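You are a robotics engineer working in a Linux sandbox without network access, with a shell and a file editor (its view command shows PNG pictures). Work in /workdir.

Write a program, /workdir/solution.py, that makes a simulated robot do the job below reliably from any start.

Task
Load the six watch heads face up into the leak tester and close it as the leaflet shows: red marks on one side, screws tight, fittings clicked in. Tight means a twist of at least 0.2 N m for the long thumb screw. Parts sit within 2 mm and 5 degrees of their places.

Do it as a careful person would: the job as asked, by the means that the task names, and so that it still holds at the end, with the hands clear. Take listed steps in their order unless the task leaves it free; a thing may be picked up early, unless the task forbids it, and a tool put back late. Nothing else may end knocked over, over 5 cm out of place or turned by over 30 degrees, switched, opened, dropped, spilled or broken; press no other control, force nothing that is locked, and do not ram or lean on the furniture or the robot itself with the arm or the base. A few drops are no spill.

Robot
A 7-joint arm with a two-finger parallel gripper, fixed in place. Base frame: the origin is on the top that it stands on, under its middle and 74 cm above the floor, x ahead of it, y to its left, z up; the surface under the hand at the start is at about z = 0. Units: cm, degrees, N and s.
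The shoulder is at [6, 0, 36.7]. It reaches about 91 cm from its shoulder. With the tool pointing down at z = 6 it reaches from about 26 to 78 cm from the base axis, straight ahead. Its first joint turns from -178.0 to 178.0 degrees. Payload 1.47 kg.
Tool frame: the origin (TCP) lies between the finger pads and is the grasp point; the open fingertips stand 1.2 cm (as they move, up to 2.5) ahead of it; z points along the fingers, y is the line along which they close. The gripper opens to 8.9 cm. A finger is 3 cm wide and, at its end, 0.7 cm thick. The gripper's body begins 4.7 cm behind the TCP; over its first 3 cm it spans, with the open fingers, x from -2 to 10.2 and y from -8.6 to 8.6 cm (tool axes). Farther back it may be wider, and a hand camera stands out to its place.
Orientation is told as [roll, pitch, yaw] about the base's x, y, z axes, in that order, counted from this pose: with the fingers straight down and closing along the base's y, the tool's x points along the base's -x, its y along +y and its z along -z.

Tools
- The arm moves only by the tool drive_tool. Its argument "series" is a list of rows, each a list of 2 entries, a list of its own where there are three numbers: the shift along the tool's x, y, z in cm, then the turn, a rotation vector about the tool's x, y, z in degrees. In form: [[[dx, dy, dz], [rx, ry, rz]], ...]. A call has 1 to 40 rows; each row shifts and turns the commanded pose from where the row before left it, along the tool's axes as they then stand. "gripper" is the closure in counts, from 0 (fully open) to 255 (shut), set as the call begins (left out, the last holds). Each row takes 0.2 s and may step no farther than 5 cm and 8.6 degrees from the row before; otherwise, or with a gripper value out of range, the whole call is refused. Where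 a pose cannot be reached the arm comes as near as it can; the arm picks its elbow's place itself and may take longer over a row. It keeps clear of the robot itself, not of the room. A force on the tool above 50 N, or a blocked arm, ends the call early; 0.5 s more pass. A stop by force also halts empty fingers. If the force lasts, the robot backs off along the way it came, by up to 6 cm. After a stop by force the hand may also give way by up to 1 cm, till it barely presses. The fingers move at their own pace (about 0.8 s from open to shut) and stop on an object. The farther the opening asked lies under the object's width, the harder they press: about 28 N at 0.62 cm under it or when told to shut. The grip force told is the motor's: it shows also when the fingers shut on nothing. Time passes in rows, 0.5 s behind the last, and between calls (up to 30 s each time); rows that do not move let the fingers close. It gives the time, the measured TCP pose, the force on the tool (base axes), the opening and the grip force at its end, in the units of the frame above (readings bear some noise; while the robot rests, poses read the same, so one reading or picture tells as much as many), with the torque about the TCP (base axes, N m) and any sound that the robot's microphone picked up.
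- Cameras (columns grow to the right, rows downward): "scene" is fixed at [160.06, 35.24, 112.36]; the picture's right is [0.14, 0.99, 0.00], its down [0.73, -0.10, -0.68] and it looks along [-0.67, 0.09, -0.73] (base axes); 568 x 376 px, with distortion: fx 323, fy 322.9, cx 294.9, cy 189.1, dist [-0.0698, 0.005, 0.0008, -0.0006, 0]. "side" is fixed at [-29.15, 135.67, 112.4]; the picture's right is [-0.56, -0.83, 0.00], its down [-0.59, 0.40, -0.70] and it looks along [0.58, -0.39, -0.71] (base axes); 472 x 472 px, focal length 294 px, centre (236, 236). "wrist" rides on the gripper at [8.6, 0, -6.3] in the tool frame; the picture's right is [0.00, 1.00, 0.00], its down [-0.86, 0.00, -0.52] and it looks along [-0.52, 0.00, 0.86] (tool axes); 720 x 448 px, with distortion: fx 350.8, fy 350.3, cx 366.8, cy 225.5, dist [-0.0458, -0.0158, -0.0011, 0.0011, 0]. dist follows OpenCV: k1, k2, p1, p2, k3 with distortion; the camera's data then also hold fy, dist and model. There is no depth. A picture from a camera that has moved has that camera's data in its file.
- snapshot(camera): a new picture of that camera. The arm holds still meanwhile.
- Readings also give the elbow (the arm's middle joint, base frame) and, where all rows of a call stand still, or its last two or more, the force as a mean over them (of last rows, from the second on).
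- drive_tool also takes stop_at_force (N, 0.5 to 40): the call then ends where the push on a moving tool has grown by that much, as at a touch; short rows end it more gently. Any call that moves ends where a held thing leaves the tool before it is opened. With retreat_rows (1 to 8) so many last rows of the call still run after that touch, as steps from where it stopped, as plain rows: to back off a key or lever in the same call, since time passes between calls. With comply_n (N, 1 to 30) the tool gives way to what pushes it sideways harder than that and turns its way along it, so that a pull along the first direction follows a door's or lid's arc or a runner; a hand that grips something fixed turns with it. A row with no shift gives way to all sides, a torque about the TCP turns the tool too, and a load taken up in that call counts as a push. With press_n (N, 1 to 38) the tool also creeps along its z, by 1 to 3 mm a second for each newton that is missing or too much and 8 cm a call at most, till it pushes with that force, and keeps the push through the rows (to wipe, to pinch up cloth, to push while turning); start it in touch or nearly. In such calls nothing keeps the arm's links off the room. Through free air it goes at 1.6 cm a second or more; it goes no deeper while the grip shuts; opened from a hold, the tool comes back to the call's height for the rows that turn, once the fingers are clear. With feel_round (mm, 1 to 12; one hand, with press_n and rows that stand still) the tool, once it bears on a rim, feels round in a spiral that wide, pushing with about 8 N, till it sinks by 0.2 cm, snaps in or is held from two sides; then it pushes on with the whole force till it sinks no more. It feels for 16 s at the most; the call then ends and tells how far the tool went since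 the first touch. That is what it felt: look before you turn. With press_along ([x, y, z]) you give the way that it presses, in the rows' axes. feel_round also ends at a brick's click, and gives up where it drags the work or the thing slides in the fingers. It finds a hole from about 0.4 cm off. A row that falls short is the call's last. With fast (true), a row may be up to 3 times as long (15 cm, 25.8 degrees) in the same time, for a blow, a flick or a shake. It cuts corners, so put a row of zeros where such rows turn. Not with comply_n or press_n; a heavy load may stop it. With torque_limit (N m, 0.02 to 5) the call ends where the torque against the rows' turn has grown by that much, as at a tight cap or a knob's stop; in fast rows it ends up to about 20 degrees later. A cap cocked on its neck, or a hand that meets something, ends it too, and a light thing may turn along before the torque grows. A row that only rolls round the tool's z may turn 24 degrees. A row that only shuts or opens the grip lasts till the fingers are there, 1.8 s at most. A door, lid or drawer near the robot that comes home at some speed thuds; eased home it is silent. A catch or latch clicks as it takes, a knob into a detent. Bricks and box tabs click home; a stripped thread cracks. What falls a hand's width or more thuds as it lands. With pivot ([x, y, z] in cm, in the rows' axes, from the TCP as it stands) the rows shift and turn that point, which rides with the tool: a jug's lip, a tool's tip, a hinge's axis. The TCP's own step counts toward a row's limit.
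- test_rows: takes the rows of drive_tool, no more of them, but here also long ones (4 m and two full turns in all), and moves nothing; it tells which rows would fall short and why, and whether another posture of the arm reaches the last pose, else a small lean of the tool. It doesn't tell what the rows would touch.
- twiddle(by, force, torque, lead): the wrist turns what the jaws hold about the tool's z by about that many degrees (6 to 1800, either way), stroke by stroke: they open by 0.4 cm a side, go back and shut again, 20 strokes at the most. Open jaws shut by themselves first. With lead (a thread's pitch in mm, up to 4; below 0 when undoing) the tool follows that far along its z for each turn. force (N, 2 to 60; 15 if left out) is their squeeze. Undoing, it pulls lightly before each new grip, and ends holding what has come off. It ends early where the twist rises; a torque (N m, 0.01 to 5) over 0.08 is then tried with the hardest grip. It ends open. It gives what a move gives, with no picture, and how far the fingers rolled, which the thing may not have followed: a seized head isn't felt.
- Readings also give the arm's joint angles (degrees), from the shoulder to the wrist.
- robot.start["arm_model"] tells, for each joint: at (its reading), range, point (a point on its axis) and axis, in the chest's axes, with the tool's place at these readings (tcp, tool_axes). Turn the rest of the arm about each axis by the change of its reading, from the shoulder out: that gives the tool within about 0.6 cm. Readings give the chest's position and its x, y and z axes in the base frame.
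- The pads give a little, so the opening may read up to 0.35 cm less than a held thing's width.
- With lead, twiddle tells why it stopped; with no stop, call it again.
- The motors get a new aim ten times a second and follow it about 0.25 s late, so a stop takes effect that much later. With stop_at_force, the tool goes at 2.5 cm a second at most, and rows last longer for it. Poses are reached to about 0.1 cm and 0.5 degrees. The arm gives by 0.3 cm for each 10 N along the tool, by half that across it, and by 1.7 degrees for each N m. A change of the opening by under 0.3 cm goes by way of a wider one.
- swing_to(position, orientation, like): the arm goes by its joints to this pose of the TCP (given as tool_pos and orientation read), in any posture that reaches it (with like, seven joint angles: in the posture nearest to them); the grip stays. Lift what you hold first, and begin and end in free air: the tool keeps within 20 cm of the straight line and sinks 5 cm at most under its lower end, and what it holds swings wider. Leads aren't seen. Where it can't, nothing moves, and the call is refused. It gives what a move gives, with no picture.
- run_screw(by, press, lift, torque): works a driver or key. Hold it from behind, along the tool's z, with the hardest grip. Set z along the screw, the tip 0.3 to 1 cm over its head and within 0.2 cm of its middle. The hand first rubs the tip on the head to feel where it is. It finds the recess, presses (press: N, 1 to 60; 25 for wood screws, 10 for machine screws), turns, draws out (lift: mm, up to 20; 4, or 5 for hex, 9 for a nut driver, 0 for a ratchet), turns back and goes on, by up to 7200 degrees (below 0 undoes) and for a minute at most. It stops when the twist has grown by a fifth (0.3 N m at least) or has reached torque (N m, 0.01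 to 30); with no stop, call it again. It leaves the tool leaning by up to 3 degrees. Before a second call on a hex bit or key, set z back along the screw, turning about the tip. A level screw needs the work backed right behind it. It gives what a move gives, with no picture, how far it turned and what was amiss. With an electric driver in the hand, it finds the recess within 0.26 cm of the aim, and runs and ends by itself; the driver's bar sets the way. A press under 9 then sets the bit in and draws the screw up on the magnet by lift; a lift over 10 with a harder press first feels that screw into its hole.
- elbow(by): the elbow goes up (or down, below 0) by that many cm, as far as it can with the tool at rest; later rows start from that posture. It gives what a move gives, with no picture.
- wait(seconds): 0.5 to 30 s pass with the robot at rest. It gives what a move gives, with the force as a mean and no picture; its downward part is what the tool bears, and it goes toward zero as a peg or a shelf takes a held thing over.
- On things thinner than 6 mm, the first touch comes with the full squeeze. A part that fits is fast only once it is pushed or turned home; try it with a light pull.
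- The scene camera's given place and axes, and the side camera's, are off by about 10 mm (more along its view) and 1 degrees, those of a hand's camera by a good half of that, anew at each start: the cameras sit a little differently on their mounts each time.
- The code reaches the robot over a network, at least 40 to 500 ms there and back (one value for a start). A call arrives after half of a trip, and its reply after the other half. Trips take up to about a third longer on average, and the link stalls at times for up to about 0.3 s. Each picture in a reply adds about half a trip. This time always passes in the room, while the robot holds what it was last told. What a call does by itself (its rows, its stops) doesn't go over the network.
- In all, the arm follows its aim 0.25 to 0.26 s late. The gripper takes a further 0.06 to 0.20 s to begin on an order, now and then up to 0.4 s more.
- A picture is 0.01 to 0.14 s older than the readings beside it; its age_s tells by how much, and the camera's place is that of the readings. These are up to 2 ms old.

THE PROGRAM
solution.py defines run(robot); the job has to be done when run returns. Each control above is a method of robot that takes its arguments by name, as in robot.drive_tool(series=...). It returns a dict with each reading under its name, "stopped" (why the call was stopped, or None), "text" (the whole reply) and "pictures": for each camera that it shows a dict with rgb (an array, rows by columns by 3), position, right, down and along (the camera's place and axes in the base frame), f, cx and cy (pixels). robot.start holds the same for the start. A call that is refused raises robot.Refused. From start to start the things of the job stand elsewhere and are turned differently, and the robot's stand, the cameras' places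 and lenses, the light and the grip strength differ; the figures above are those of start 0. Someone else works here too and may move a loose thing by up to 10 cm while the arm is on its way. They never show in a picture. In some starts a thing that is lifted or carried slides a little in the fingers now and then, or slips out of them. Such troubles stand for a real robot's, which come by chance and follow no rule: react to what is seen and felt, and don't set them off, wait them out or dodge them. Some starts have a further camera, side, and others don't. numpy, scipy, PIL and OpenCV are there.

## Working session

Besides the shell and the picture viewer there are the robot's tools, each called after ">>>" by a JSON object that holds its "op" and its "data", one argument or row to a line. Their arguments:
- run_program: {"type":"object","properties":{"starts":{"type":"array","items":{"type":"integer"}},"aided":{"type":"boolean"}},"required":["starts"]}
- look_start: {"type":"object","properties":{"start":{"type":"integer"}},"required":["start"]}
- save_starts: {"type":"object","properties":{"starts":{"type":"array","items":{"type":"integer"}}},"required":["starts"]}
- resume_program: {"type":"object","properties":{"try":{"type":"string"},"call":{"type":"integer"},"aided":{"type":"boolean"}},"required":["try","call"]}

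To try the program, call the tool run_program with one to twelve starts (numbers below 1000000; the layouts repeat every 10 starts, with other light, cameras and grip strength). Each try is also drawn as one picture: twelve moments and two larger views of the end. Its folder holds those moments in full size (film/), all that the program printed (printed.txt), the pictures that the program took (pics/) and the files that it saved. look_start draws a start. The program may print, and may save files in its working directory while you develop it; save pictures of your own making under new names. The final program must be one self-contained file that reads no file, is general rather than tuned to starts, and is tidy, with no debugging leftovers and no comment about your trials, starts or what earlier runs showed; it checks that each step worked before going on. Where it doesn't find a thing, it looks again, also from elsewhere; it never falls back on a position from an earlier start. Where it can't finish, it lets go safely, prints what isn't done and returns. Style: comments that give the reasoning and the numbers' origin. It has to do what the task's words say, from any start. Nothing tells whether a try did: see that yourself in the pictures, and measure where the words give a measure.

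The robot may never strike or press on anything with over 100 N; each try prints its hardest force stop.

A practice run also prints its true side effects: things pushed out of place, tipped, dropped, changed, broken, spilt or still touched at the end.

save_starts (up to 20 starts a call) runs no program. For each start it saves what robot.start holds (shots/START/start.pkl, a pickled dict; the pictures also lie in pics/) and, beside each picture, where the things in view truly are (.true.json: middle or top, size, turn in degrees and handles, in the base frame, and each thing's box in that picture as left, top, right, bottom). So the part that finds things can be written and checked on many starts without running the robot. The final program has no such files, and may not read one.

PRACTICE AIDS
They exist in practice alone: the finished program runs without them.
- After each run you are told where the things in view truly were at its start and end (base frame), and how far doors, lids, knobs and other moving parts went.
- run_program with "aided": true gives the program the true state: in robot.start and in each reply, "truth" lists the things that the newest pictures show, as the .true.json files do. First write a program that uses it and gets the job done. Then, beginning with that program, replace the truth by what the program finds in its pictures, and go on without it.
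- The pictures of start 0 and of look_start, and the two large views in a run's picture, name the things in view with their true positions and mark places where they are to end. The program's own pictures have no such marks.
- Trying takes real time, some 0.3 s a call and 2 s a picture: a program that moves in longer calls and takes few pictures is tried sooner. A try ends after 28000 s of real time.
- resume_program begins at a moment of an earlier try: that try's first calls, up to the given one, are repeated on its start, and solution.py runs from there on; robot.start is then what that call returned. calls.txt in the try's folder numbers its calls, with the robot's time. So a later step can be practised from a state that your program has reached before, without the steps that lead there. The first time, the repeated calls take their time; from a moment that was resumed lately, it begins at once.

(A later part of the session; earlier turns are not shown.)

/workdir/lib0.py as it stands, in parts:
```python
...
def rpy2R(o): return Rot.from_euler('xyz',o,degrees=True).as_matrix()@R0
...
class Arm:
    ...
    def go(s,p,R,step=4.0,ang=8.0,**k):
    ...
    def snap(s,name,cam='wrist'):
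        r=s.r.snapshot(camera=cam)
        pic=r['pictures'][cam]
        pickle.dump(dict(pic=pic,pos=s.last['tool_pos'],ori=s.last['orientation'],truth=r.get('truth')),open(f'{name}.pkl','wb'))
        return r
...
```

>>> {"op": "run_program", "data": {
  "starts": [0],
  "aided": true
}}

```text
start 0: the program ran to its end; ended at 25 s after 20 calls; force stops 0; side effects: none; picture: runs/002_start0/film.png
truly, at the start (base frame, cm): round watch rack middle [86.5, 3.1, 1.8], turned 178.0 degrees; round watch rack middle [72.1, 3.6, 1.8], turned 178.0 degrees; clear chamber tube middle [70.5, -10.9, 3.1], turned 178.0 degrees; blue chamber lid middle [86.1, -11.5, 2.2], turned 178.0 degrees; sealed watch head middle [35.6, 5.9, 1.5], turned -109.0 degrees; sealed watch head middle [28.1, 5.8, 1.5], turned -86.0 degrees; sealed watch head middle [20.6, 5.7, 1.5], turned -63.0 degrees; sealed watch head middle [35.7, -1.1, 1.5], turned -40.0 degrees; sealed watch head middle [28.2, -1.2, 1.5], turned -17.0 degrees; sealed watch head middle [20.7, -1.3, 1.5], turned 6.0 degrees; long thumb screw middle [36.7, -15.8, 4.4], turned -179.0 degrees; long thumb screw middle [31.1, -15.9, 4.4], turned -179.0 degrees; long thumb screw middle [25.5, -16.0, 4.4], turned -179.0 degrees; long thumb screw middle [19.9, -16.0, 4.4], turned -179.0 degrees; pressure gauge middle [28.3, -8.9, 2.4], turned -179.0 degrees; red bleed valve middle [35.8, -8.8, 2.3], turned -179.0 degrees
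truly, at the end (base frame, cm): round watch rack middle [86.5, 3.1, 1.8], turned 178.0 degrees; round watch rack middle [72.1, 3.6, 1.8], turned 178.0 degrees; clear chamber tube middle [70.5, -10.9, 3.1], turned 178.0 degrees; blue chamber lid middle [86.1, -11.5, 2.2], turned 178.0 degrees; sealed watch head middle [35.6, 5.9, 1.5], turned -109.0 degrees; sealed watch head middle [28.1, 5.8, 1.5], turned -86.0 degrees; sealed watch head middle [20.6, 5.7, 1.5], turned -63.0 degrees; sealed watch head middle [35.7, -1.1, 1.5], turned -40.0 degrees; sealed watch head middle [28.2, -1.2, 1.5], turned -17.0 degrees; sealed watch head middle [20.7, -1.3, 1.5], turned 6.0 degrees; long thumb screw middle [36.7, -15.8, 4.4], turned -179.0 degrees; long thumb screw middle [31.1, -15.9, 4.4], turned -179.0 degrees; long thumb screw middle [25.5, -16.0, 4.4], turned -179.0 degrees; long thumb screw middle [19.9, -16.0, 4.4], turned -179.0 degrees; pressure gauge middle [28.3, -8.9, 2.4], turned -179.0 degrees; red bleed valve middle [35.8, -8.8, 2.3], turned -179.0 degrees
}, {'name': 'sealed watch head', 'centre': [35.7, -1.1, 1.5], 'size': [3.9, 3.9, 1.0], 'yaw': -40.0, 'tilt': 0, 'foot_top_z': [1.0, 2.1]}, {'name': 'sealed watch head', 'centre': [28.2, -1.2, 1.5], 'size': [3.9, 3.9, 1.0], 'yaw': -17.0, 'tilt': 0, 'foot_top_z': [1.0, 2.1]}, {'name': 'sealed watch head', 'centre': [20.7, -1.3, 1.5], 'size': [3.9, 3.9, 1.0], 'yaw': 6.0, 'tilt': 0, 'foot_top_z': [1.0, 2.1]}, {'name': 'long thumb screw', 'centre': [36.7, -15.8, 4.4], 'size': [2.6, 2.6, 7.1], 'yaw': -179.0, 'tilt': 0, 'foot_top_z': [0.8, 7.9]}, {'name': 'long thumb screw', 'centre': [31.1, -15.9, 4.4], 'size': [2.6, 2.6, 7.1], 'yaw': -179.0, 'tilt': 0, 'foot_top_z': [0.8, 7.9]}, {'name': 'long thumb screw', 'centre':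 [25.5, -16.0, 4.4], 'size': [2.6, 2.6, 7.1], 'yaw': -179.0, 'tilt': 0, 'foot_top_z': [0.8, 7.9]}, {'name': 'long thumb screw', 'centre': [19.9, -16.0, 4.4], 'size': [2.6, 2.6, 7.1], 'yaw': -179.0, 'tilt': 0, 'foot_top_z': [0.8, 7.9]}, {'name': 'pressure gauge', 'centre': [28.3, -8.9, 2.4], 'size': [4.2, 4.2, 3.2], 'yaw': -179.0, 'tilt': 0, 'foot_top_z': [0.8, 4.0]}, {'name': 'red bleed valve', 'centre': [35.8, -8.8, 2.3], 'size': [1.8, 1.8, 2.9], 'yaw': -179.0, 'tilt': 0, 'foot_top_z': [0.8, 3.7]}]
go [52 -7 20] [0. 0. 0.] err [-0.09  0.13  0.05] [-0.2  0.1  0.1] None [-118.8, -99.6, 73.1, 121.0, 89.6, 109.3, 121.4] [0.1, 0.3, -0.3] []
go [52 -5  8] [0. 0. 0.] err [-0.03 -0.1  -0.03] [-0.2  0.1 -0.1] None [-112.1, -96.4, 93.3, 122.9, 96.9, 90.6, 124.9] [0.2, 0.9, -0.5] []
go [52 -5 20] [0. 0. 0.] err [-0.15  0.05  0.  ] [-0.3 -0.1 -0.1] None [-113.1, -89.4, 78.4, 122.0, 83.2, 99.2, 124.4] [0.4, -0.1, -0.3] []
go [72 -4 20] [0. 0. 0.] err [-0.22  0.1  -0.08] [-0.3  0.3  0. ] None [-145.2, -85.4, 83.3, 67.5, 87.9, 98.0, 146.9] [0.6, 1.2, 0.3] []
go [72.   3.6  9. ] [0. 0. 0.] err [-0.09 -0.02 -0.05] [-0.3  0.  -0.2] None [-137.6, -93.3, 90.5, 69.4, 92.6, 88.3, 153.1] [0.4, 0.3, 0.0] []
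go [72 -4 20] [0. 0. 0.] err [-0.11  0.23  0.04] [-0.2  0.   0. ] None [-145.0, -84.6, 84.4, 67.5, 87.0, 97.2, 147.0] [-0.6, -0.1, -0.6] []
go [ 82 -11  14] [  0. -25.   0.] err [-0.08  0.37  0.14] [ -0.4 -25.1   0.2] None [-152.1, -92.7, 90.5, 65.2, 108.0, 68.6, 139.3] [0.1, -0.1, 0.3] []
go [60 -4 25] [0. 0. 0.] err [-0.21  0.01  0.08] [ 0.1 -0.1  0.2] None [-124.1, -81.7, 77.4, 101.4, 79.3, 100.6, 132.4] [0.5, 0.3, -0.4] []
go [35 -4 20] [ 0. 20.  0.] err [-0.21 -0.11  0.06] [ 0.  20.1 -0.2] None [-100.8, -90.3, 76.8, 138.0, 62.1, 108.6, 116.3] [-0.2, -0.3, 0.6] []
```

```bash
cd /workdir; ls runs/002_start0 runs/002_start0/pics; cut -c1-600 runs/002_start0/printed.txt | head -40; cat runs/002_start0/calls.txt | cut -c1-200
```

```text
runs/002_start0:
a0.pkl
a1.pkl
a2.pkl
a3.pkl
a4.pkl
a5.pkl
a6.pkl
a7.pkl
calls.txt
film
film.png
pics
printed.txt
solution.py

runs/002_start0/pics:
000_scene.json
000_scene.png
000_side.json
000_side.png
000_wrist.json
000_wrist.png
004_wrist.json
004_wrist.png
006_wrist.json
006_wrist.png
008_wrist.json
008_wrist.png
011_wrist.json
011_wrist.png
014_wrist.json
014_wrist.png
016_wrist.json
016_wrist.png
020_wrist.json
020_wrist.png
024_wrist.json
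024_wrist.png
[{'name': 'round watch rack', 'centre': [86.5, 3.1, 1.8], 'size': [10.1, 10.1, 2.4], 'yaw': 178.0, 'tilt': 0, 'foot_top_z': [0.6, 3.0]}, {'name': 'round watch rack', 'centre': [72.1, 3.6, 1.8], 'size': [10.1, 10.1, 2.4], 'yaw': 178.0, 'tilt': 0, 'foot_top_z': [0.6, 3.0]}, {'name': 'clear chamber tube', 'centre': [70.5, -10.9, 3.1], 'size': [11.2, 11.2, 5.0], 'yaw': 178.0, 'tilt': 0, 'foot_top_z': [0.6, 5.6]}, {'name': 'blue chamber lid', 'centre': [86.1, -11.5, 2.2], 'size': [13.2, 13.2, 3.2], 'yaw': 178.0, 'tilt': 0, 'foot_top_z': [0.6, 3.8]}, {'name': 'sealed watch head', 'centre': [35.6, 5.
go [ 45 -10  35] [0. 0. 0.] err [ 0.   -0.18 -0.21] [-0.2  0.   0. ] None [-32.1, -14.1, 16.1, 127.6, 4.1, 65.9, 162.0] [0.2, 0.9, 0.0] []
time: 1.8
tool_pos: [45.0, -10.18, 34.79]
orientation: [-0.2, 0.0, 0.0]
ft_force: [0.2, 0.9, 0.0]
wrist_torque: [-0.02, 0.03, -0.03]
grip_width: 8.87
finger_force: 0.0
joint angles: [-32.1, -14.1, 16.1, 127.6, 4.1, 65.9, 162.0]
elbow: [4.9, 2.42, 66.55]
joints allow a turn about the tool's z of: [10.0, -340.0]
chest position: [-0.01, -0.01, 36.71]
chest axes: [[1.0, 0.0, 0.0], [0.0, 1.0, 0.0], [0.0, 0.0, 1.0]]
dict_keys(['stopped', 'text', 'time', 'tool_pos', 'orientation', 'ft_force', 'wrist_torque', 'grip_width', 'finger_force', 'joint angles', 'elbow', "joints allow a turn about the tool's z of", 'chest position', 'chest axes', 'truth', 'pictures'])
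go [50 -8 32] [  0.   0. -90.] err [-1.52 -0.59  0.87] [ -0.1  -0.1 -63.8] None [-137.3, -106.0, 45.2, 115.8, 85.9, 136.7, 175.4] [-0.8, 0.5, -0.1] []
time: 5.2
tool_pos: [48.48, -8.59, 32.87]
orientation: [-0.1, -0.1, -63.8]
ft_force: [-0.8, 0.5, -0.1]
wrist_torque: [-0.02, 0.05, -0.01]
grip_width: 8.87
finger_force: 0.0
joint angles: [-137.3, -106.0, 45.2, 115.8, 85.9, 136.7, 175.4]
elbow: [30.04, 17.06, 32.19]
out of reach, approached as far as the arm can: row 9 (row 9: joint 7 at its end (1 is at the shoulder); short by 0.3 cm and 4.0 degrees)
joints allow a turn about the tool's z of: [0.0, -350.0]
chest position: [-0.01, -0.01, 36.71]
chest axes: [[1.0, 0.0, 0.0], [0.0, 1.0, 0.0], [0.0, 0.0, 1.0]]
dict_keys(['stopped', 'text', 'taken', 'truth', 'pictures']) taken [{'name': 'round watch rack', 'centre': [86.5, 3.1, 1.8], 'size': [10.1, 10.1, 2.4], 'yaw': 178.0, 'tilt': 0, 'foot_top_z': [0.6, 3.0]}, {'name': 'round watch rack', 'centre': [72.1, 3.6, 1.8], 'size': [10.1, 10.1, 2.4], 'yaw': 178.0, 'tilt': 0, 'foot_top_z': [0.6, 3.0]}, {'name': 'clear chamber tube', 'centre': [70.5, -10.9, 3.1], 'size': [11.2, 11.2, 5.0], 'yaw': 178.0, 'tilt': 0, 'foot_top_z': [0.6, 5.6]}, {'name': 'blue chamber lid', 'centre': [86.1, -11.5, 2.2], 'size': [13.2, 13.2, 3.2], 'yaw': 178.0, 'tilt': 0, 'foot_top
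go [ 55 -15  20] [  0. -25. -90.] err [-6.43  6.29 12.66] [ -0.1  -0.1 -63.8] None [-142.3, -110.6, 40.4, 115.9, 90.3, 142.5, 175.3] [-0.4, 0.6, -1.2] []
time: 7.0
tool_pos: [48.57, -8.71, 32.66]
orientation: [-0.1, -0.1, -63.8]
ft_force: [-0.4, 0.6, -1.2]
wrist_torque: [-0.01, 0.01, 0.03]
grip_width: 8.87
finger_force: 0.1
joint angles: [-142.3, -110.6, 40.4, 115.9, 90.3, 142.5, 175.3]
elbow: [31.0, 14.86, 30.28]
1 1.8 s drive_tool
2 5.2 s drive_tool
3 5.3 s snapshot
4 7.0 s drive_tool
5 7.1 s snapshot
6 9.5 s drive_tool
7 9.6 s snapshot
8 11.1 s drive_tool
9 11.3 s snapshot
10 12.6 s drive_tool
11 14.4 s drive_tool
12 14.6 s snapshot
13 16.1 s drive_tool
14 16.2 s snapshot
15 17.7 s drive_tool
16 19.9 s drive_tool
17 20.1 s snapshot
18 22.9 s drive_tool
19 25.2 s drive_tool
20 25.3 s snapshot
```

View /workdir/runs/002_start0/film.png

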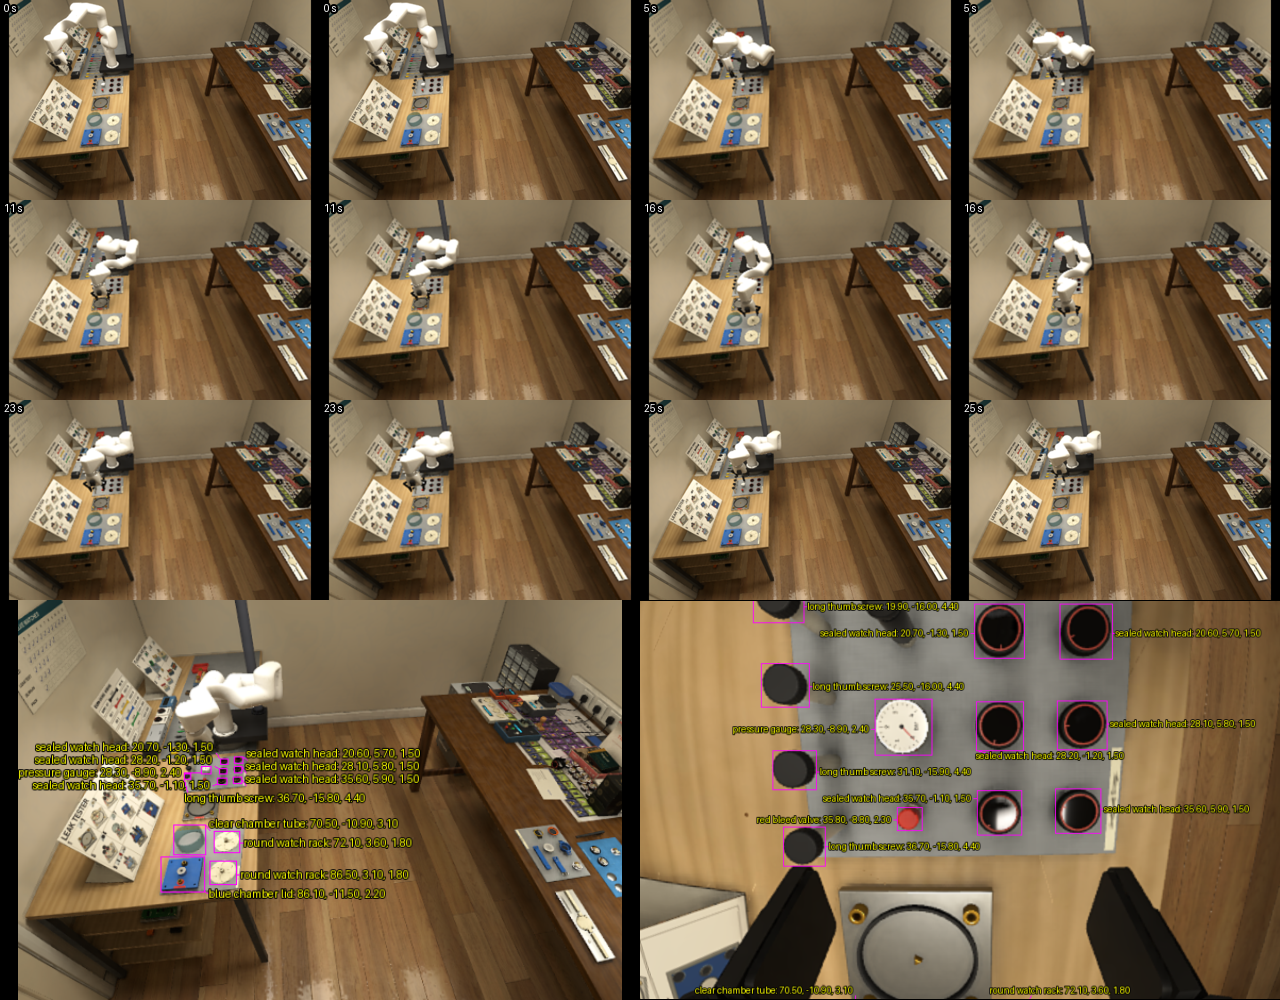

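```bash
cd /workdir; cat > mont.py <<'EOF'
import sys,cv2,numpy as np
out=sys.argv[1]; cols=int(sys.argv[2]); sc=float(sys.argv[3]); fs=sys.argv[4:]
ims=[cv2.imread(f) for f in fs]
h=max(i.shape[0] for i in ims); w=max(i.shape[1] for i in ims)
r=[]
for f,i in zip(fs,ims):
    c=np.zeros((h,w,3),np.uint8); c[:i.shape[0],:i.shape[1]]=i
    c=cv2.resize(c,None,fx=sc,fy=sc,interpolation=cv2.INTER_CUBIC if sc>1 else cv2.INTER_AREA)
    cv2.putText(c,f.split('/')[-1][:-4],(3,14),0,0.5,(0,255,0),1); r.append(c)
while len(r)%cols: r.append(np.zeros_like(r[0]))
cv2.imwrite(out,np.vstack([np.hstack(r[i:i+cols]) for i in range(0,len(r),cols)]))
EOF
cd runs/002_start0/pics; python3 /workdir/mont.py /workdir/v/m.png 2 1.2 004_wrist.png 008_wrist.png 011_wrist.png 014_wrist.png 016_wrist.png 020_wrist.png
```

```text
(no output)
```

View /workdir/v/m.png

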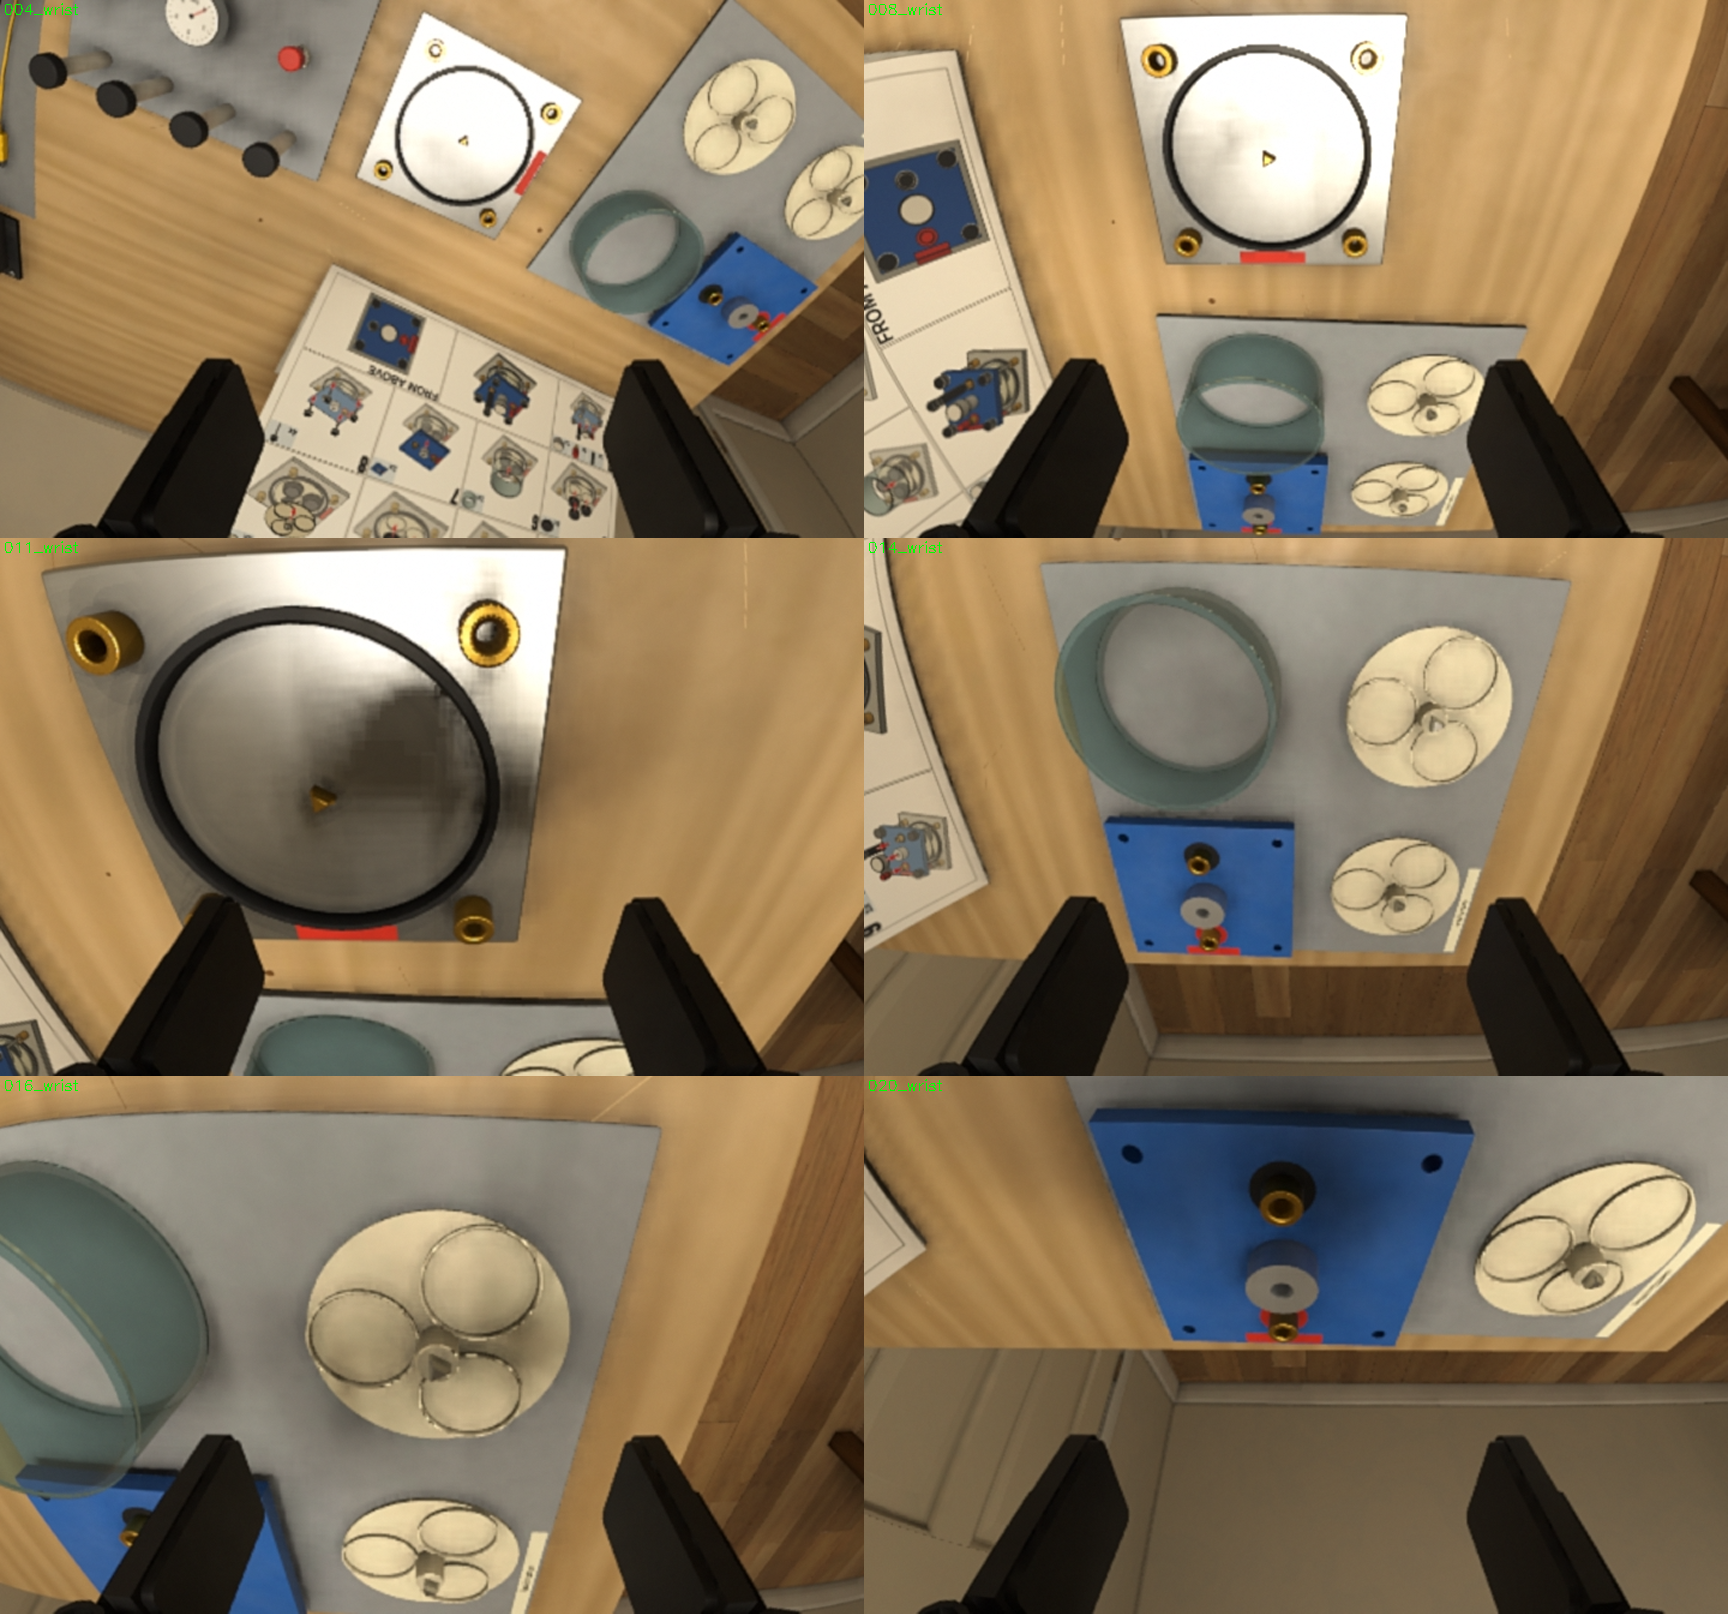

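```bash
cd /workdir; cat lib0.py > solution.py; cat >> solution.py <<'EOF'
def run(robot):
    a=Arm(robot)
    a.go([50,-8,35],rpy2R([0,0,0]))
    a.go([50,-8,35],rpy2R([0,0,120]))
    a.go([50,-8,35],rpy2R([0,0,240]))
    a.go([52,-12,30],rpy2R([0,-20,270]))
    r=a.snap('a0'); print([t for t in r['truth'] if 'leaf' in t['name'] or 'pump' in t['name']])
    a.go([58,-22,27],rpy2R([0,-20,260]))
    r=a.snap('a1')
    a.go([45,-22,27],rpy2R([0,-20,260]))
    r=a.snap('a2')
    a.go([45,-16,18],rpy2R([0,-20,260]))
    r=a.snap('a3')
    a.go([60,-18,18],rpy2R([0,-20,260]))
    r=a.snap('a4')
EOF
```

```text
(no output)
```

>>> {"op": "run_program", "data": {
  "starts": [0]
}}

```text
start 0: the program crashed; ended at 11 s after 5 calls; force stops 0; side effects: none; picture: runs/003_start0/film.png
truly, at the start (base frame, cm): round watch rack middle [86.5, 3.1, 1.8], turned 178.0 degrees; round watch rack middle [72.1, 3.6, 1.8], turned 178.0 degrees; clear chamber tube middle [70.5, -10.9, 3.1], turned 178.0 degrees; blue chamber lid middle [86.1, -11.5, 2.2], turned 178.0 degrees; sealed watch head middle [35.6, 5.9, 1.5], turned -109.0 degrees; sealed watch head middle [28.1, 5.8, 1.5], turned -86.0 degrees; sealed watch head middle [20.6, 5.7, 1.5], turned -63.0 degrees; sealed watch head middle [35.7, -1.1, 1.5], turned -40.0 degrees; sealed watch head middle [28.2, -1.2, 1.5], turned -17.0 degrees; sealed watch head middle [20.7, -1.3, 1.5], turned 6.0 degrees; long thumb screw middle [36.7, -15.8, 4.4], turned -179.0 degrees; long thumb screw middle [31.1, -15.9, 4.4], turned -179.0 degrees; long thumb screw middle [25.5, -16.0, 4.4], turned -179.0 degrees; long thumb screw middle [19.9, -16.0, 4.4], turned -179.0 degrees; pressure gauge middle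 [28.3, -8.9, 2.4], turned -179.0 degrees; red bleed valve middle [35.8, -8.8, 2.3], turned -179.0 degrees
truly, at the end (base frame, cm): round watch rack middle [86.5, 3.1, 1.8], turned 178.0 degrees; round watch rack middle [72.1, 3.6, 1.8], turned 178.0 degrees; clear chamber tube middle [70.5, -10.9, 3.1], turned 178.0 degrees; blue chamber lid middle [86.1, -11.5, 2.2], turned 178.0 degrees; sealed watch head middle [35.6, 5.9, 1.5], turned -109.0 degrees; sealed watch head middle [28.1, 5.8, 1.5], turned -86.0 degrees; sealed watch head middle [20.6, 5.7, 1.5], turned -63.0 degrees; sealed watch head middle [35.7, -1.1, 1.5], turned -40.0 degrees; sealed watch head middle [28.2, -1.2, 1.5], turned -17.0 degrees; sealed watch head middle [20.7, -1.3, 1.5], turned 6.0 degrees; long thumb screw middle [36.7, -15.8, 4.4], turned -179.0 degrees; long thumb screw middle [31.1, -15.9, 4.4], turned -179.0 degrees; long thumb screw middle [25.5, -16.0, 4.4], turned -179.0 degrees; long thumb screw middle [19.9, -16.0, 4.4], turned -179.0 degrees; pressure gauge middle [28.3, -8.9, 2.4], turned -179.0 degrees; red bleed valve middle [35.8, -8.8, 2.3], turned -179.0 degrees
go [50 -8 35] [0. 0. 0.] err [ 0.12 -0.03 -0.21] [-0.1  0.  -0.1] None [-29.1, -5.0, 18.3, 118.8, 1.6, 66.0, 168.5] [1.0, -0.6, 0.6] []
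go [50 -8 35] [  0.   0. 120.] err [-0.06  0.01 -0.03] [ 1.0e-01 -1.0e-01  1.2e+02] None [-22.6, -5.2, 11.9, 118.8, 1.2, 66.4, 48.7] [-0.4, 0.2, -0.4] []
go [50 -8 35] [   0.    0. -120.] err [ 0.04  0.   -0.05] [   0.     0.  -119.9] None [-16.4, -5.0, 5.9, 118.8, 0.5, 66.2, -70.8] [-0.5, -0.6, -0.3] []
go [ 52 -12  30] [  0. -20. -90.] err [ 0.06  0.04 -0.06] [  0.  -19.8 -90.1] None [-14.4, 1.4, 7.9, 122.1, -24.0, 56.7, -83.1] [0.2, -1.1, -0.9] []
Traceback (most recent call last):
  File "solution.py", line 48, in run
    r=a.snap('a0'); print([t for t in r['truth'] if 'leaf' in t['name'] or 'pump' in t['name']])
                                      ~^^^^^^^^^
KeyError: 'truth'
```

>>> {"op": "run_program", "data": {
  "starts": [0],
  "aided": true
}}

```text
start 0: the program ran to its end; ended at 18 s after 13 calls; force stops 0; side effects: none; picture: runs/004_start0/film.png
truly, at the start (base frame, cm): round watch rack middle [86.5, 3.1, 1.8], turned 178.0 degrees; round watch rack middle [72.1, 3.6, 1.8], turned 178.0 degrees; clear chamber tube middle [70.5, -10.9, 3.1], turned 178.0 degrees; blue chamber lid middle [86.1, -11.5, 2.2], turned 178.0 degrees; sealed watch head middle [35.6, 5.9, 1.5], turned -109.0 degrees; sealed watch head middle [28.1, 5.8, 1.5], turned -86.0 degrees; sealed watch head middle [20.6, 5.7, 1.5], turned -63.0 degrees; sealed watch head middle [35.7, -1.1, 1.5], turned -40.0 degrees; sealed watch head middle [28.2, -1.2, 1.5], turned -17.0 degrees; sealed watch head middle [20.7, -1.3, 1.5], turned 6.0 degrees; long thumb screw middle [36.7, -15.8, 4.4], turned -179.0 degrees; long thumb screw middle [31.1, -15.9, 4.4], turned -179.0 degrees; long thumb screw middle [25.5, -16.0, 4.4], turned -179.0 degrees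; long thumb screw middle [19.9, -16.0, 4.4], turned -179.0 degrees; pressure gauge middle [28.3, -8.9, 2.4], turned -179.0 degrees; red bleed valve middle [35.8, -8.8, 2.3], turned -179.0 degrees
truly, at the end (base frame, cm): round watch rack middle [86.5, 3.1, 1.8], turned 178.0 degrees; round watch rack middle [72.1, 3.6, 1.8], turned 178.0 degrees; clear chamber tube middle [70.5, -10.9, 3.1], turned 178.0 degrees; blue chamber lid middle [86.1, -11.5, 2.2], turned 178.0 degrees; sealed watch head middle [35.6, 5.9, 1.5], turned -109.0 degrees; sealed watch head middle [28.1, 5.8, 1.5], turned -86.0 degrees; sealed watch head middle [20.6, 5.7, 1.5], turned -63.0 degrees; sealed watch head middle [35.7, -1.1, 1.5], turned -40.0 degrees; sealed watch head middle [28.2, -1.2, 1.5], turned -17.0 degrees; sealed watch head middle [20.7, -1.3, 1.5], turned 6.0 degrees; long thumb screw middle [36.7, -15.8, 4.4], turned -179.0 degrees; long thumb screw middle [31.1, -15.9, 4.4], turned -179.0 degrees; long thumb screw middle [25.5, -16.0, 4.4], turned -179.0 degrees; long thumb screw middle [19.9, -16.0, 4.4], turned -179.0 degrees; pressure gauge middle [28.3, -8.9, 2.4], turned -179.0 degrees; red bleed valve middle [35.8, -8.8, 2.3], turned -179.0 degrees
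go [50 -8 35] [0. 0. 0.] err [ 0.06 -0.03 -0.25] [-0.1  0.   0. ] None [-29.1, -5.1, 18.3, 118.9, 1.6, 65.9, 168.4] [0.8, -0.5, 0.5] []
go [50 -8 35] [  0.   0. 120.] err [-0.06  0.   -0.01] [ 0.000e+00 -1.000e-01  1.202e+02] None [-22.6, -5.2, 11.8, 118.8, 1.2, 66.4, 48.5] [-0.3, 0.2, -0.2] []
go [50 -8 35] [   0.    0. -120.] err [ 0.04 -0.03 -0.05] [ 0.000e+00 -1.000e-01 -1.199e+02] None [-16.4, -5.0, 5.9, 118.8, 0.5, 66.2, -70.8] [-0.5, -0.5, -0.3] []
go [ 52 -12  30] [  0. -20. -90.] err [ 0.05  0.06 -0.03] [  0.  -20.1 -89.7] None [-14.4, 1.2, 8.0, 122.3, -24.4, 56.5, -83.0] [0.2, -1.1, -0.9] []
[]
go [ 58 -22  27] [   0.  -20. -100.] err [ 0.09 -0.07 -0.17] [  -0.3  -20.  -100. ] None [-22.7, 20.3, 7.5, 102.5, -26.7, 58.6, -81.3] [-0.1, -0.9, -0.1] []
go [ 45 -22  27] [   0.  -20. -100.] err [-0.07 -0.07  0.06] [ -0.1 -20.  -99.9] None [-26.7, -2.6, 5.0, 131.9, -25.9, 49.5, -85.0] [-0.4, 0.1, -0.2] []
go [ 45 -16  18] [   0.  -20. -100.] err [-0.09  0.14  0.  ] [ -0.3 -20.1 -99.9] None [-22.7, 5.4, 7.8, 138.8, -34.0, 39.4, -67.8] [0.2, 0.0, 0.1] []
go [ 60 -18  18] [   0.  -20. -100.] err [ 0.04  0.07 -0.17] [ -0.4 -20.  -99.9] None [-19.1, 29.8, 8.1, 103.5, -31.5, 51.2, -71.2] [0.6, 0.0, 0.1] []
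```

```bash
cd /workdir/runs/004_start0/pics; python3 - <<'EOF'
import cv2,glob,numpy as np
fs=sorted(glob.glob('*_wrist.png'))[1:]
print(fs)
ims=[cv2.resize(cv2.imread(f)[::-1,::-1],None,fx=1.3,fy=1.3,interpolation=cv2.INTER_CUBIC) for f in fs]
ims.append(ims[0]*0)
cv2.imwrite('/workdir/v/m.png',np.vstack([np.hstack(ims[i:i+2]) for i in (0,2,4)]))
EOF
```

```text
['007_wrist.png', '009_wrist.png', '011_wrist.png', '013_wrist.png', '016_wrist.png']
```

View /workdir/v/m.png

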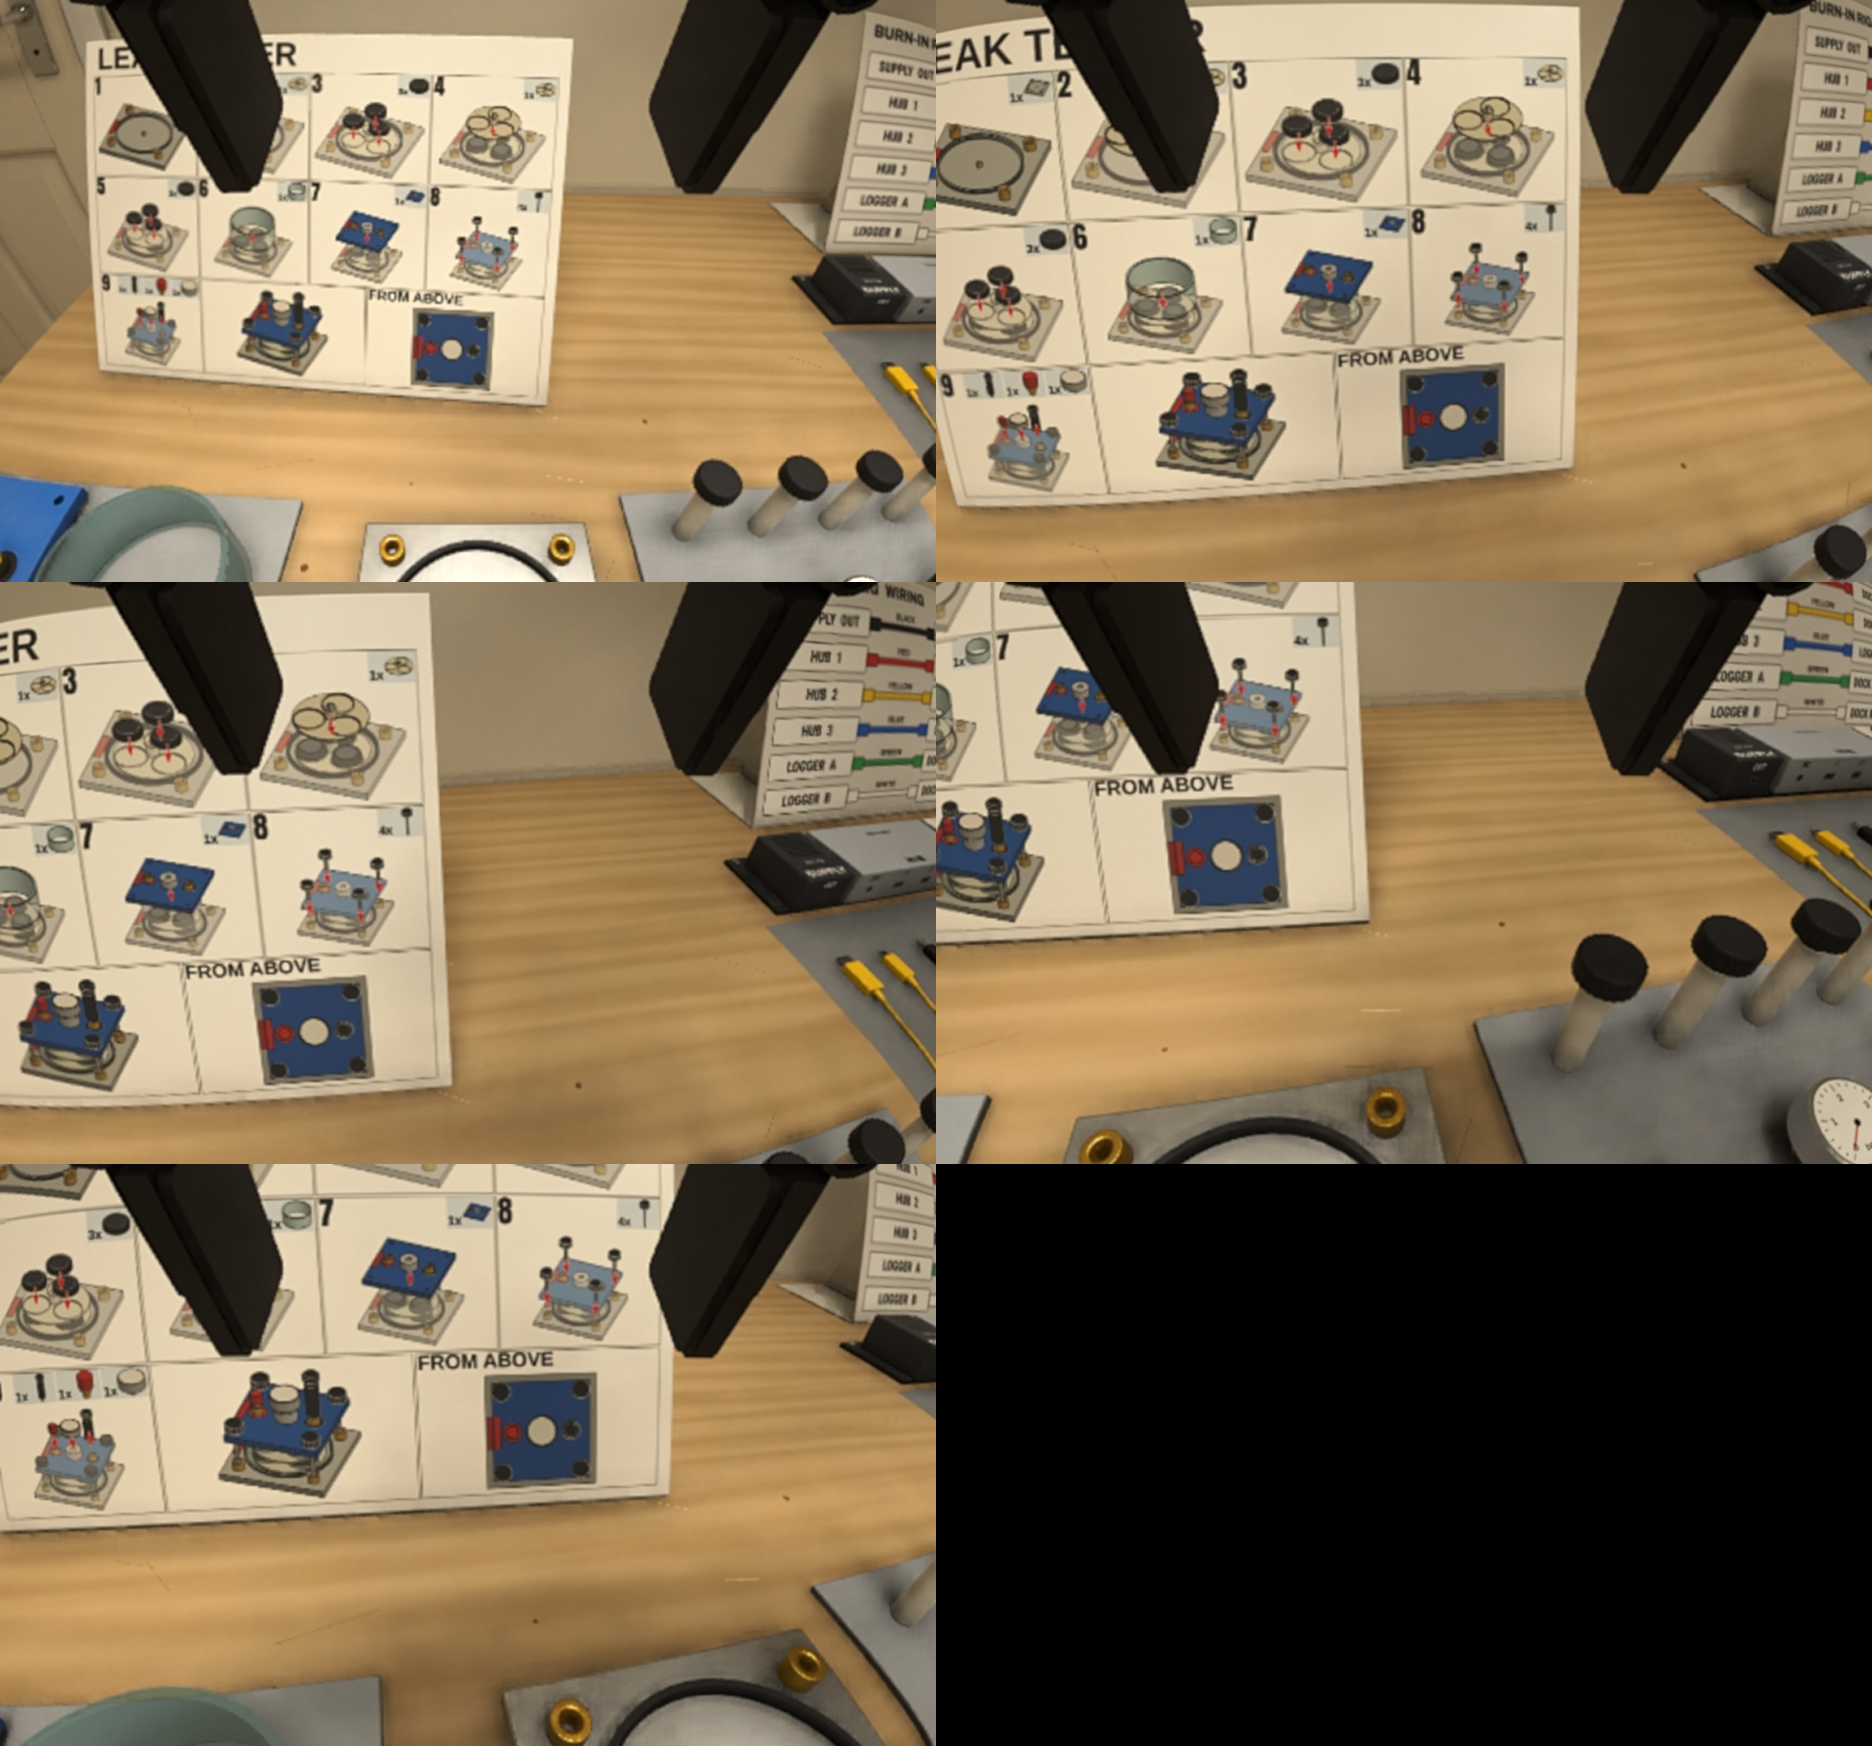

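```bash
cd /workdir; cat > lib1.py <<'EOF'
import numpy as np, cv2, json, pickle
from scipy.spatial.transform import Rotation as Rot
np.set_printoptions(suppress=True,precision=3,linewidth=160)
R0=np.diag([-1.,1,-1])
def rpy2R(o): return Rot.from_euler('xyz',o,degrees=True).as_matrix()@R0
def R2rpy(R): return Rot.from_matrix(R@R0).as_euler('xyz',degrees=True)
def wrap(a): return (a+180)%360-180
CAMP=np.array([8.6,0,-6.3]); CAMA=np.array([-0.5179,0,0.8555])
AX=np.array([6.,0])
def azim(p): return np.degrees(np.arctan2(p[1]-AX[1],p[0]-AX[0]))
def tip(w): return 5.5*np.sqrt(1-((w/2-0.9)/5.5)**2)-2.99
def counts(w):
    a=np.arcsin((w/2-0.9)/5.5); return int(np.clip(round((np.radians(40.15)-a)/0.85*255),0,255))
class Arm:
    def __init__(s,robot):
        s.r=robot; s.last=robot.start; s.sync(); s.n=0
    def sync(s):
        s.p=np.array(s.last['tool_pos']); s.o=np.array(s.last['orientation'],float)
    def path(s,p,o,step,ang,line=False):
        p=np.array(p,float); o=np.array(o,float)
        a0=azim(s.p); a1=a0+wrap(azim(p)-a0)
        j7=s.last['joint angles'][6]
        h0=-j7+wrap(s.o[2]-a0-180+j7); h1=wrap(o[2]-a1-180)
        r0=np.linalg.norm(s.p[:2]-AX); r1=np.linalg.norm(p[:2]-AX)
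        def at(t):
            a=a0+(a1-a0)*t; r=r0+(r1-r0)*t
            q=s.p+(p-s.p)*t
            if not line: q[:2]=AX+r*np.array([np.cos(np.radians(a)),np.sin(np.radians(a))])
            oo=s.o+(o-s.o)*t; oo[2]=a+180+h0+(h1-h0)*t
            return q,rpy2R(oo)
        n=1
        while True:
            P=[at(i/n) for i in range(n+1)]
            rows=[[(A[1].T@(B[0]-A[0])).tolist(),np.degrees(Rot.from_matrix(A[1].T@B[1]).as_rotvec()).tolist()] for A,B in zip(P,P[1:])]
            if max(np.linalg.norm(r[0]) for r in rows)<=step and max(np.linalg.norm(r[1]) for r in rows)<=ang and n>=abs(h1-h0)/30: return rows
            n+=1
    def go(s,p,o,step=4.0,ang=8.0,line=False,quiet=False,**k):
        rows=s.path(p,o,step,ang,line)
        for i in range(0,len(rows),40):
            s.last=s.r.drive_tool(series=rows[i:i+40],**k)
        s.p=np.array(p,float); s.o=np.array(o,float)
        e=np.array(s.last['tool_pos'])-s.p
        if not quiet: print('go',np.round(p,2),np.round(o,1),'err',e.round(2),wrap(np.array(s.last['orientation'])-o).round(1),s.last['stopped'],s.last['joint angles'],s.last['ft_force'],s.last['grip_width'])
        if s.last['stopped'] or np.linalg.norm(e)>0.5: print(s.last['text']); s.sync()
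        return s.last
    def snap(s,name=None,cam='wrist'):
        s.last=s.r.wait(seconds=0.5)
        r=s.r.snapshot(camera=cam)
        pic=r['pictures'][cam]
        if name is None: name='s%02d'%s.n
        s.n+=1
        pickle.dump(dict(pic=pic,pos=s.last['tool_pos'],ori=s.last['orientation'],w=s.last['grip_width'],q=s.last['joint angles'],truth=r.get('truth')),open(f'{name}.pkl','wb'))
        return r
    def view(s,target,dist,yaw,pitch,off=0):
        R=rpy2R([0,pitch,yaw])
        ray=CAMA*np.cos(np.radians(off))+np.array([0.8555,0,0.5179])*np.sin(np.radians(off))
        p=np.array(target,float)-R@(CAMP+dist*ray)
        s.go(p,[0,pitch,yaw]); return s.snap()
EOF
cat lib1.py > solution.py; cat >> solution.py <<'EOF'
def run(robot):
    a=Arm(robot)
    B=[34.5,-38,1.5]
    a.go([30,-42,32],[0,0,0])
    for yaw,pitch,d in ((30,31,40),(130,31,30),(220,31,30),(270,0,30),(180,0,28),(90,0,28),(0,0,28),(0,31,20),(120,10,20),(240,10,20),(120,31,16)):
        a.view(B,d,yaw,pitch,5)
    a.go([25,-42,22],[0,20,120])
    for T,vs in (([15.1,-46.3,2],((100,31,17),(190,10,17),(10,10,17),(100,-15,17))),([15.9,-31.7,4],((100,31,20),(190,0,20))),([0.3,-31.9,2],((90,31,20),(180,0,19),(90,0,19),(0,10,19)))):
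        for yaw,pitch,d in vs: a.view(T,d,yaw,pitch,5)
    a.go([25,-42,25],[0,20,120])
    a.go([55,-45,25],[0,20,120])
    for T,vs in (([60,-38,3],((150,31,30),(90,0,28),(200,10,25))),([56,-47,2],((150,31,16),(90,0,16))),([63,-35,5],((150,31,20),(90,-10,22))),([54,-34,4],((150,20,19),(90,-10,21)))):
        for yaw,pitch,d in vs: a.view(T,d,yaw,pitch,5)
    for g in (50,100,150,200,230,255):
        r=robot.drive_tool(series=[[[0,0,0],[0,0,0]]]*4,gripper=g); print(g,r['grip_width'],r['finger_force'],r['time'])
        if g in(150,255): a.snap()
    for cam in ('scene','side'): a.snap(cam,cam)
EOF
```

```text
(no output)
```

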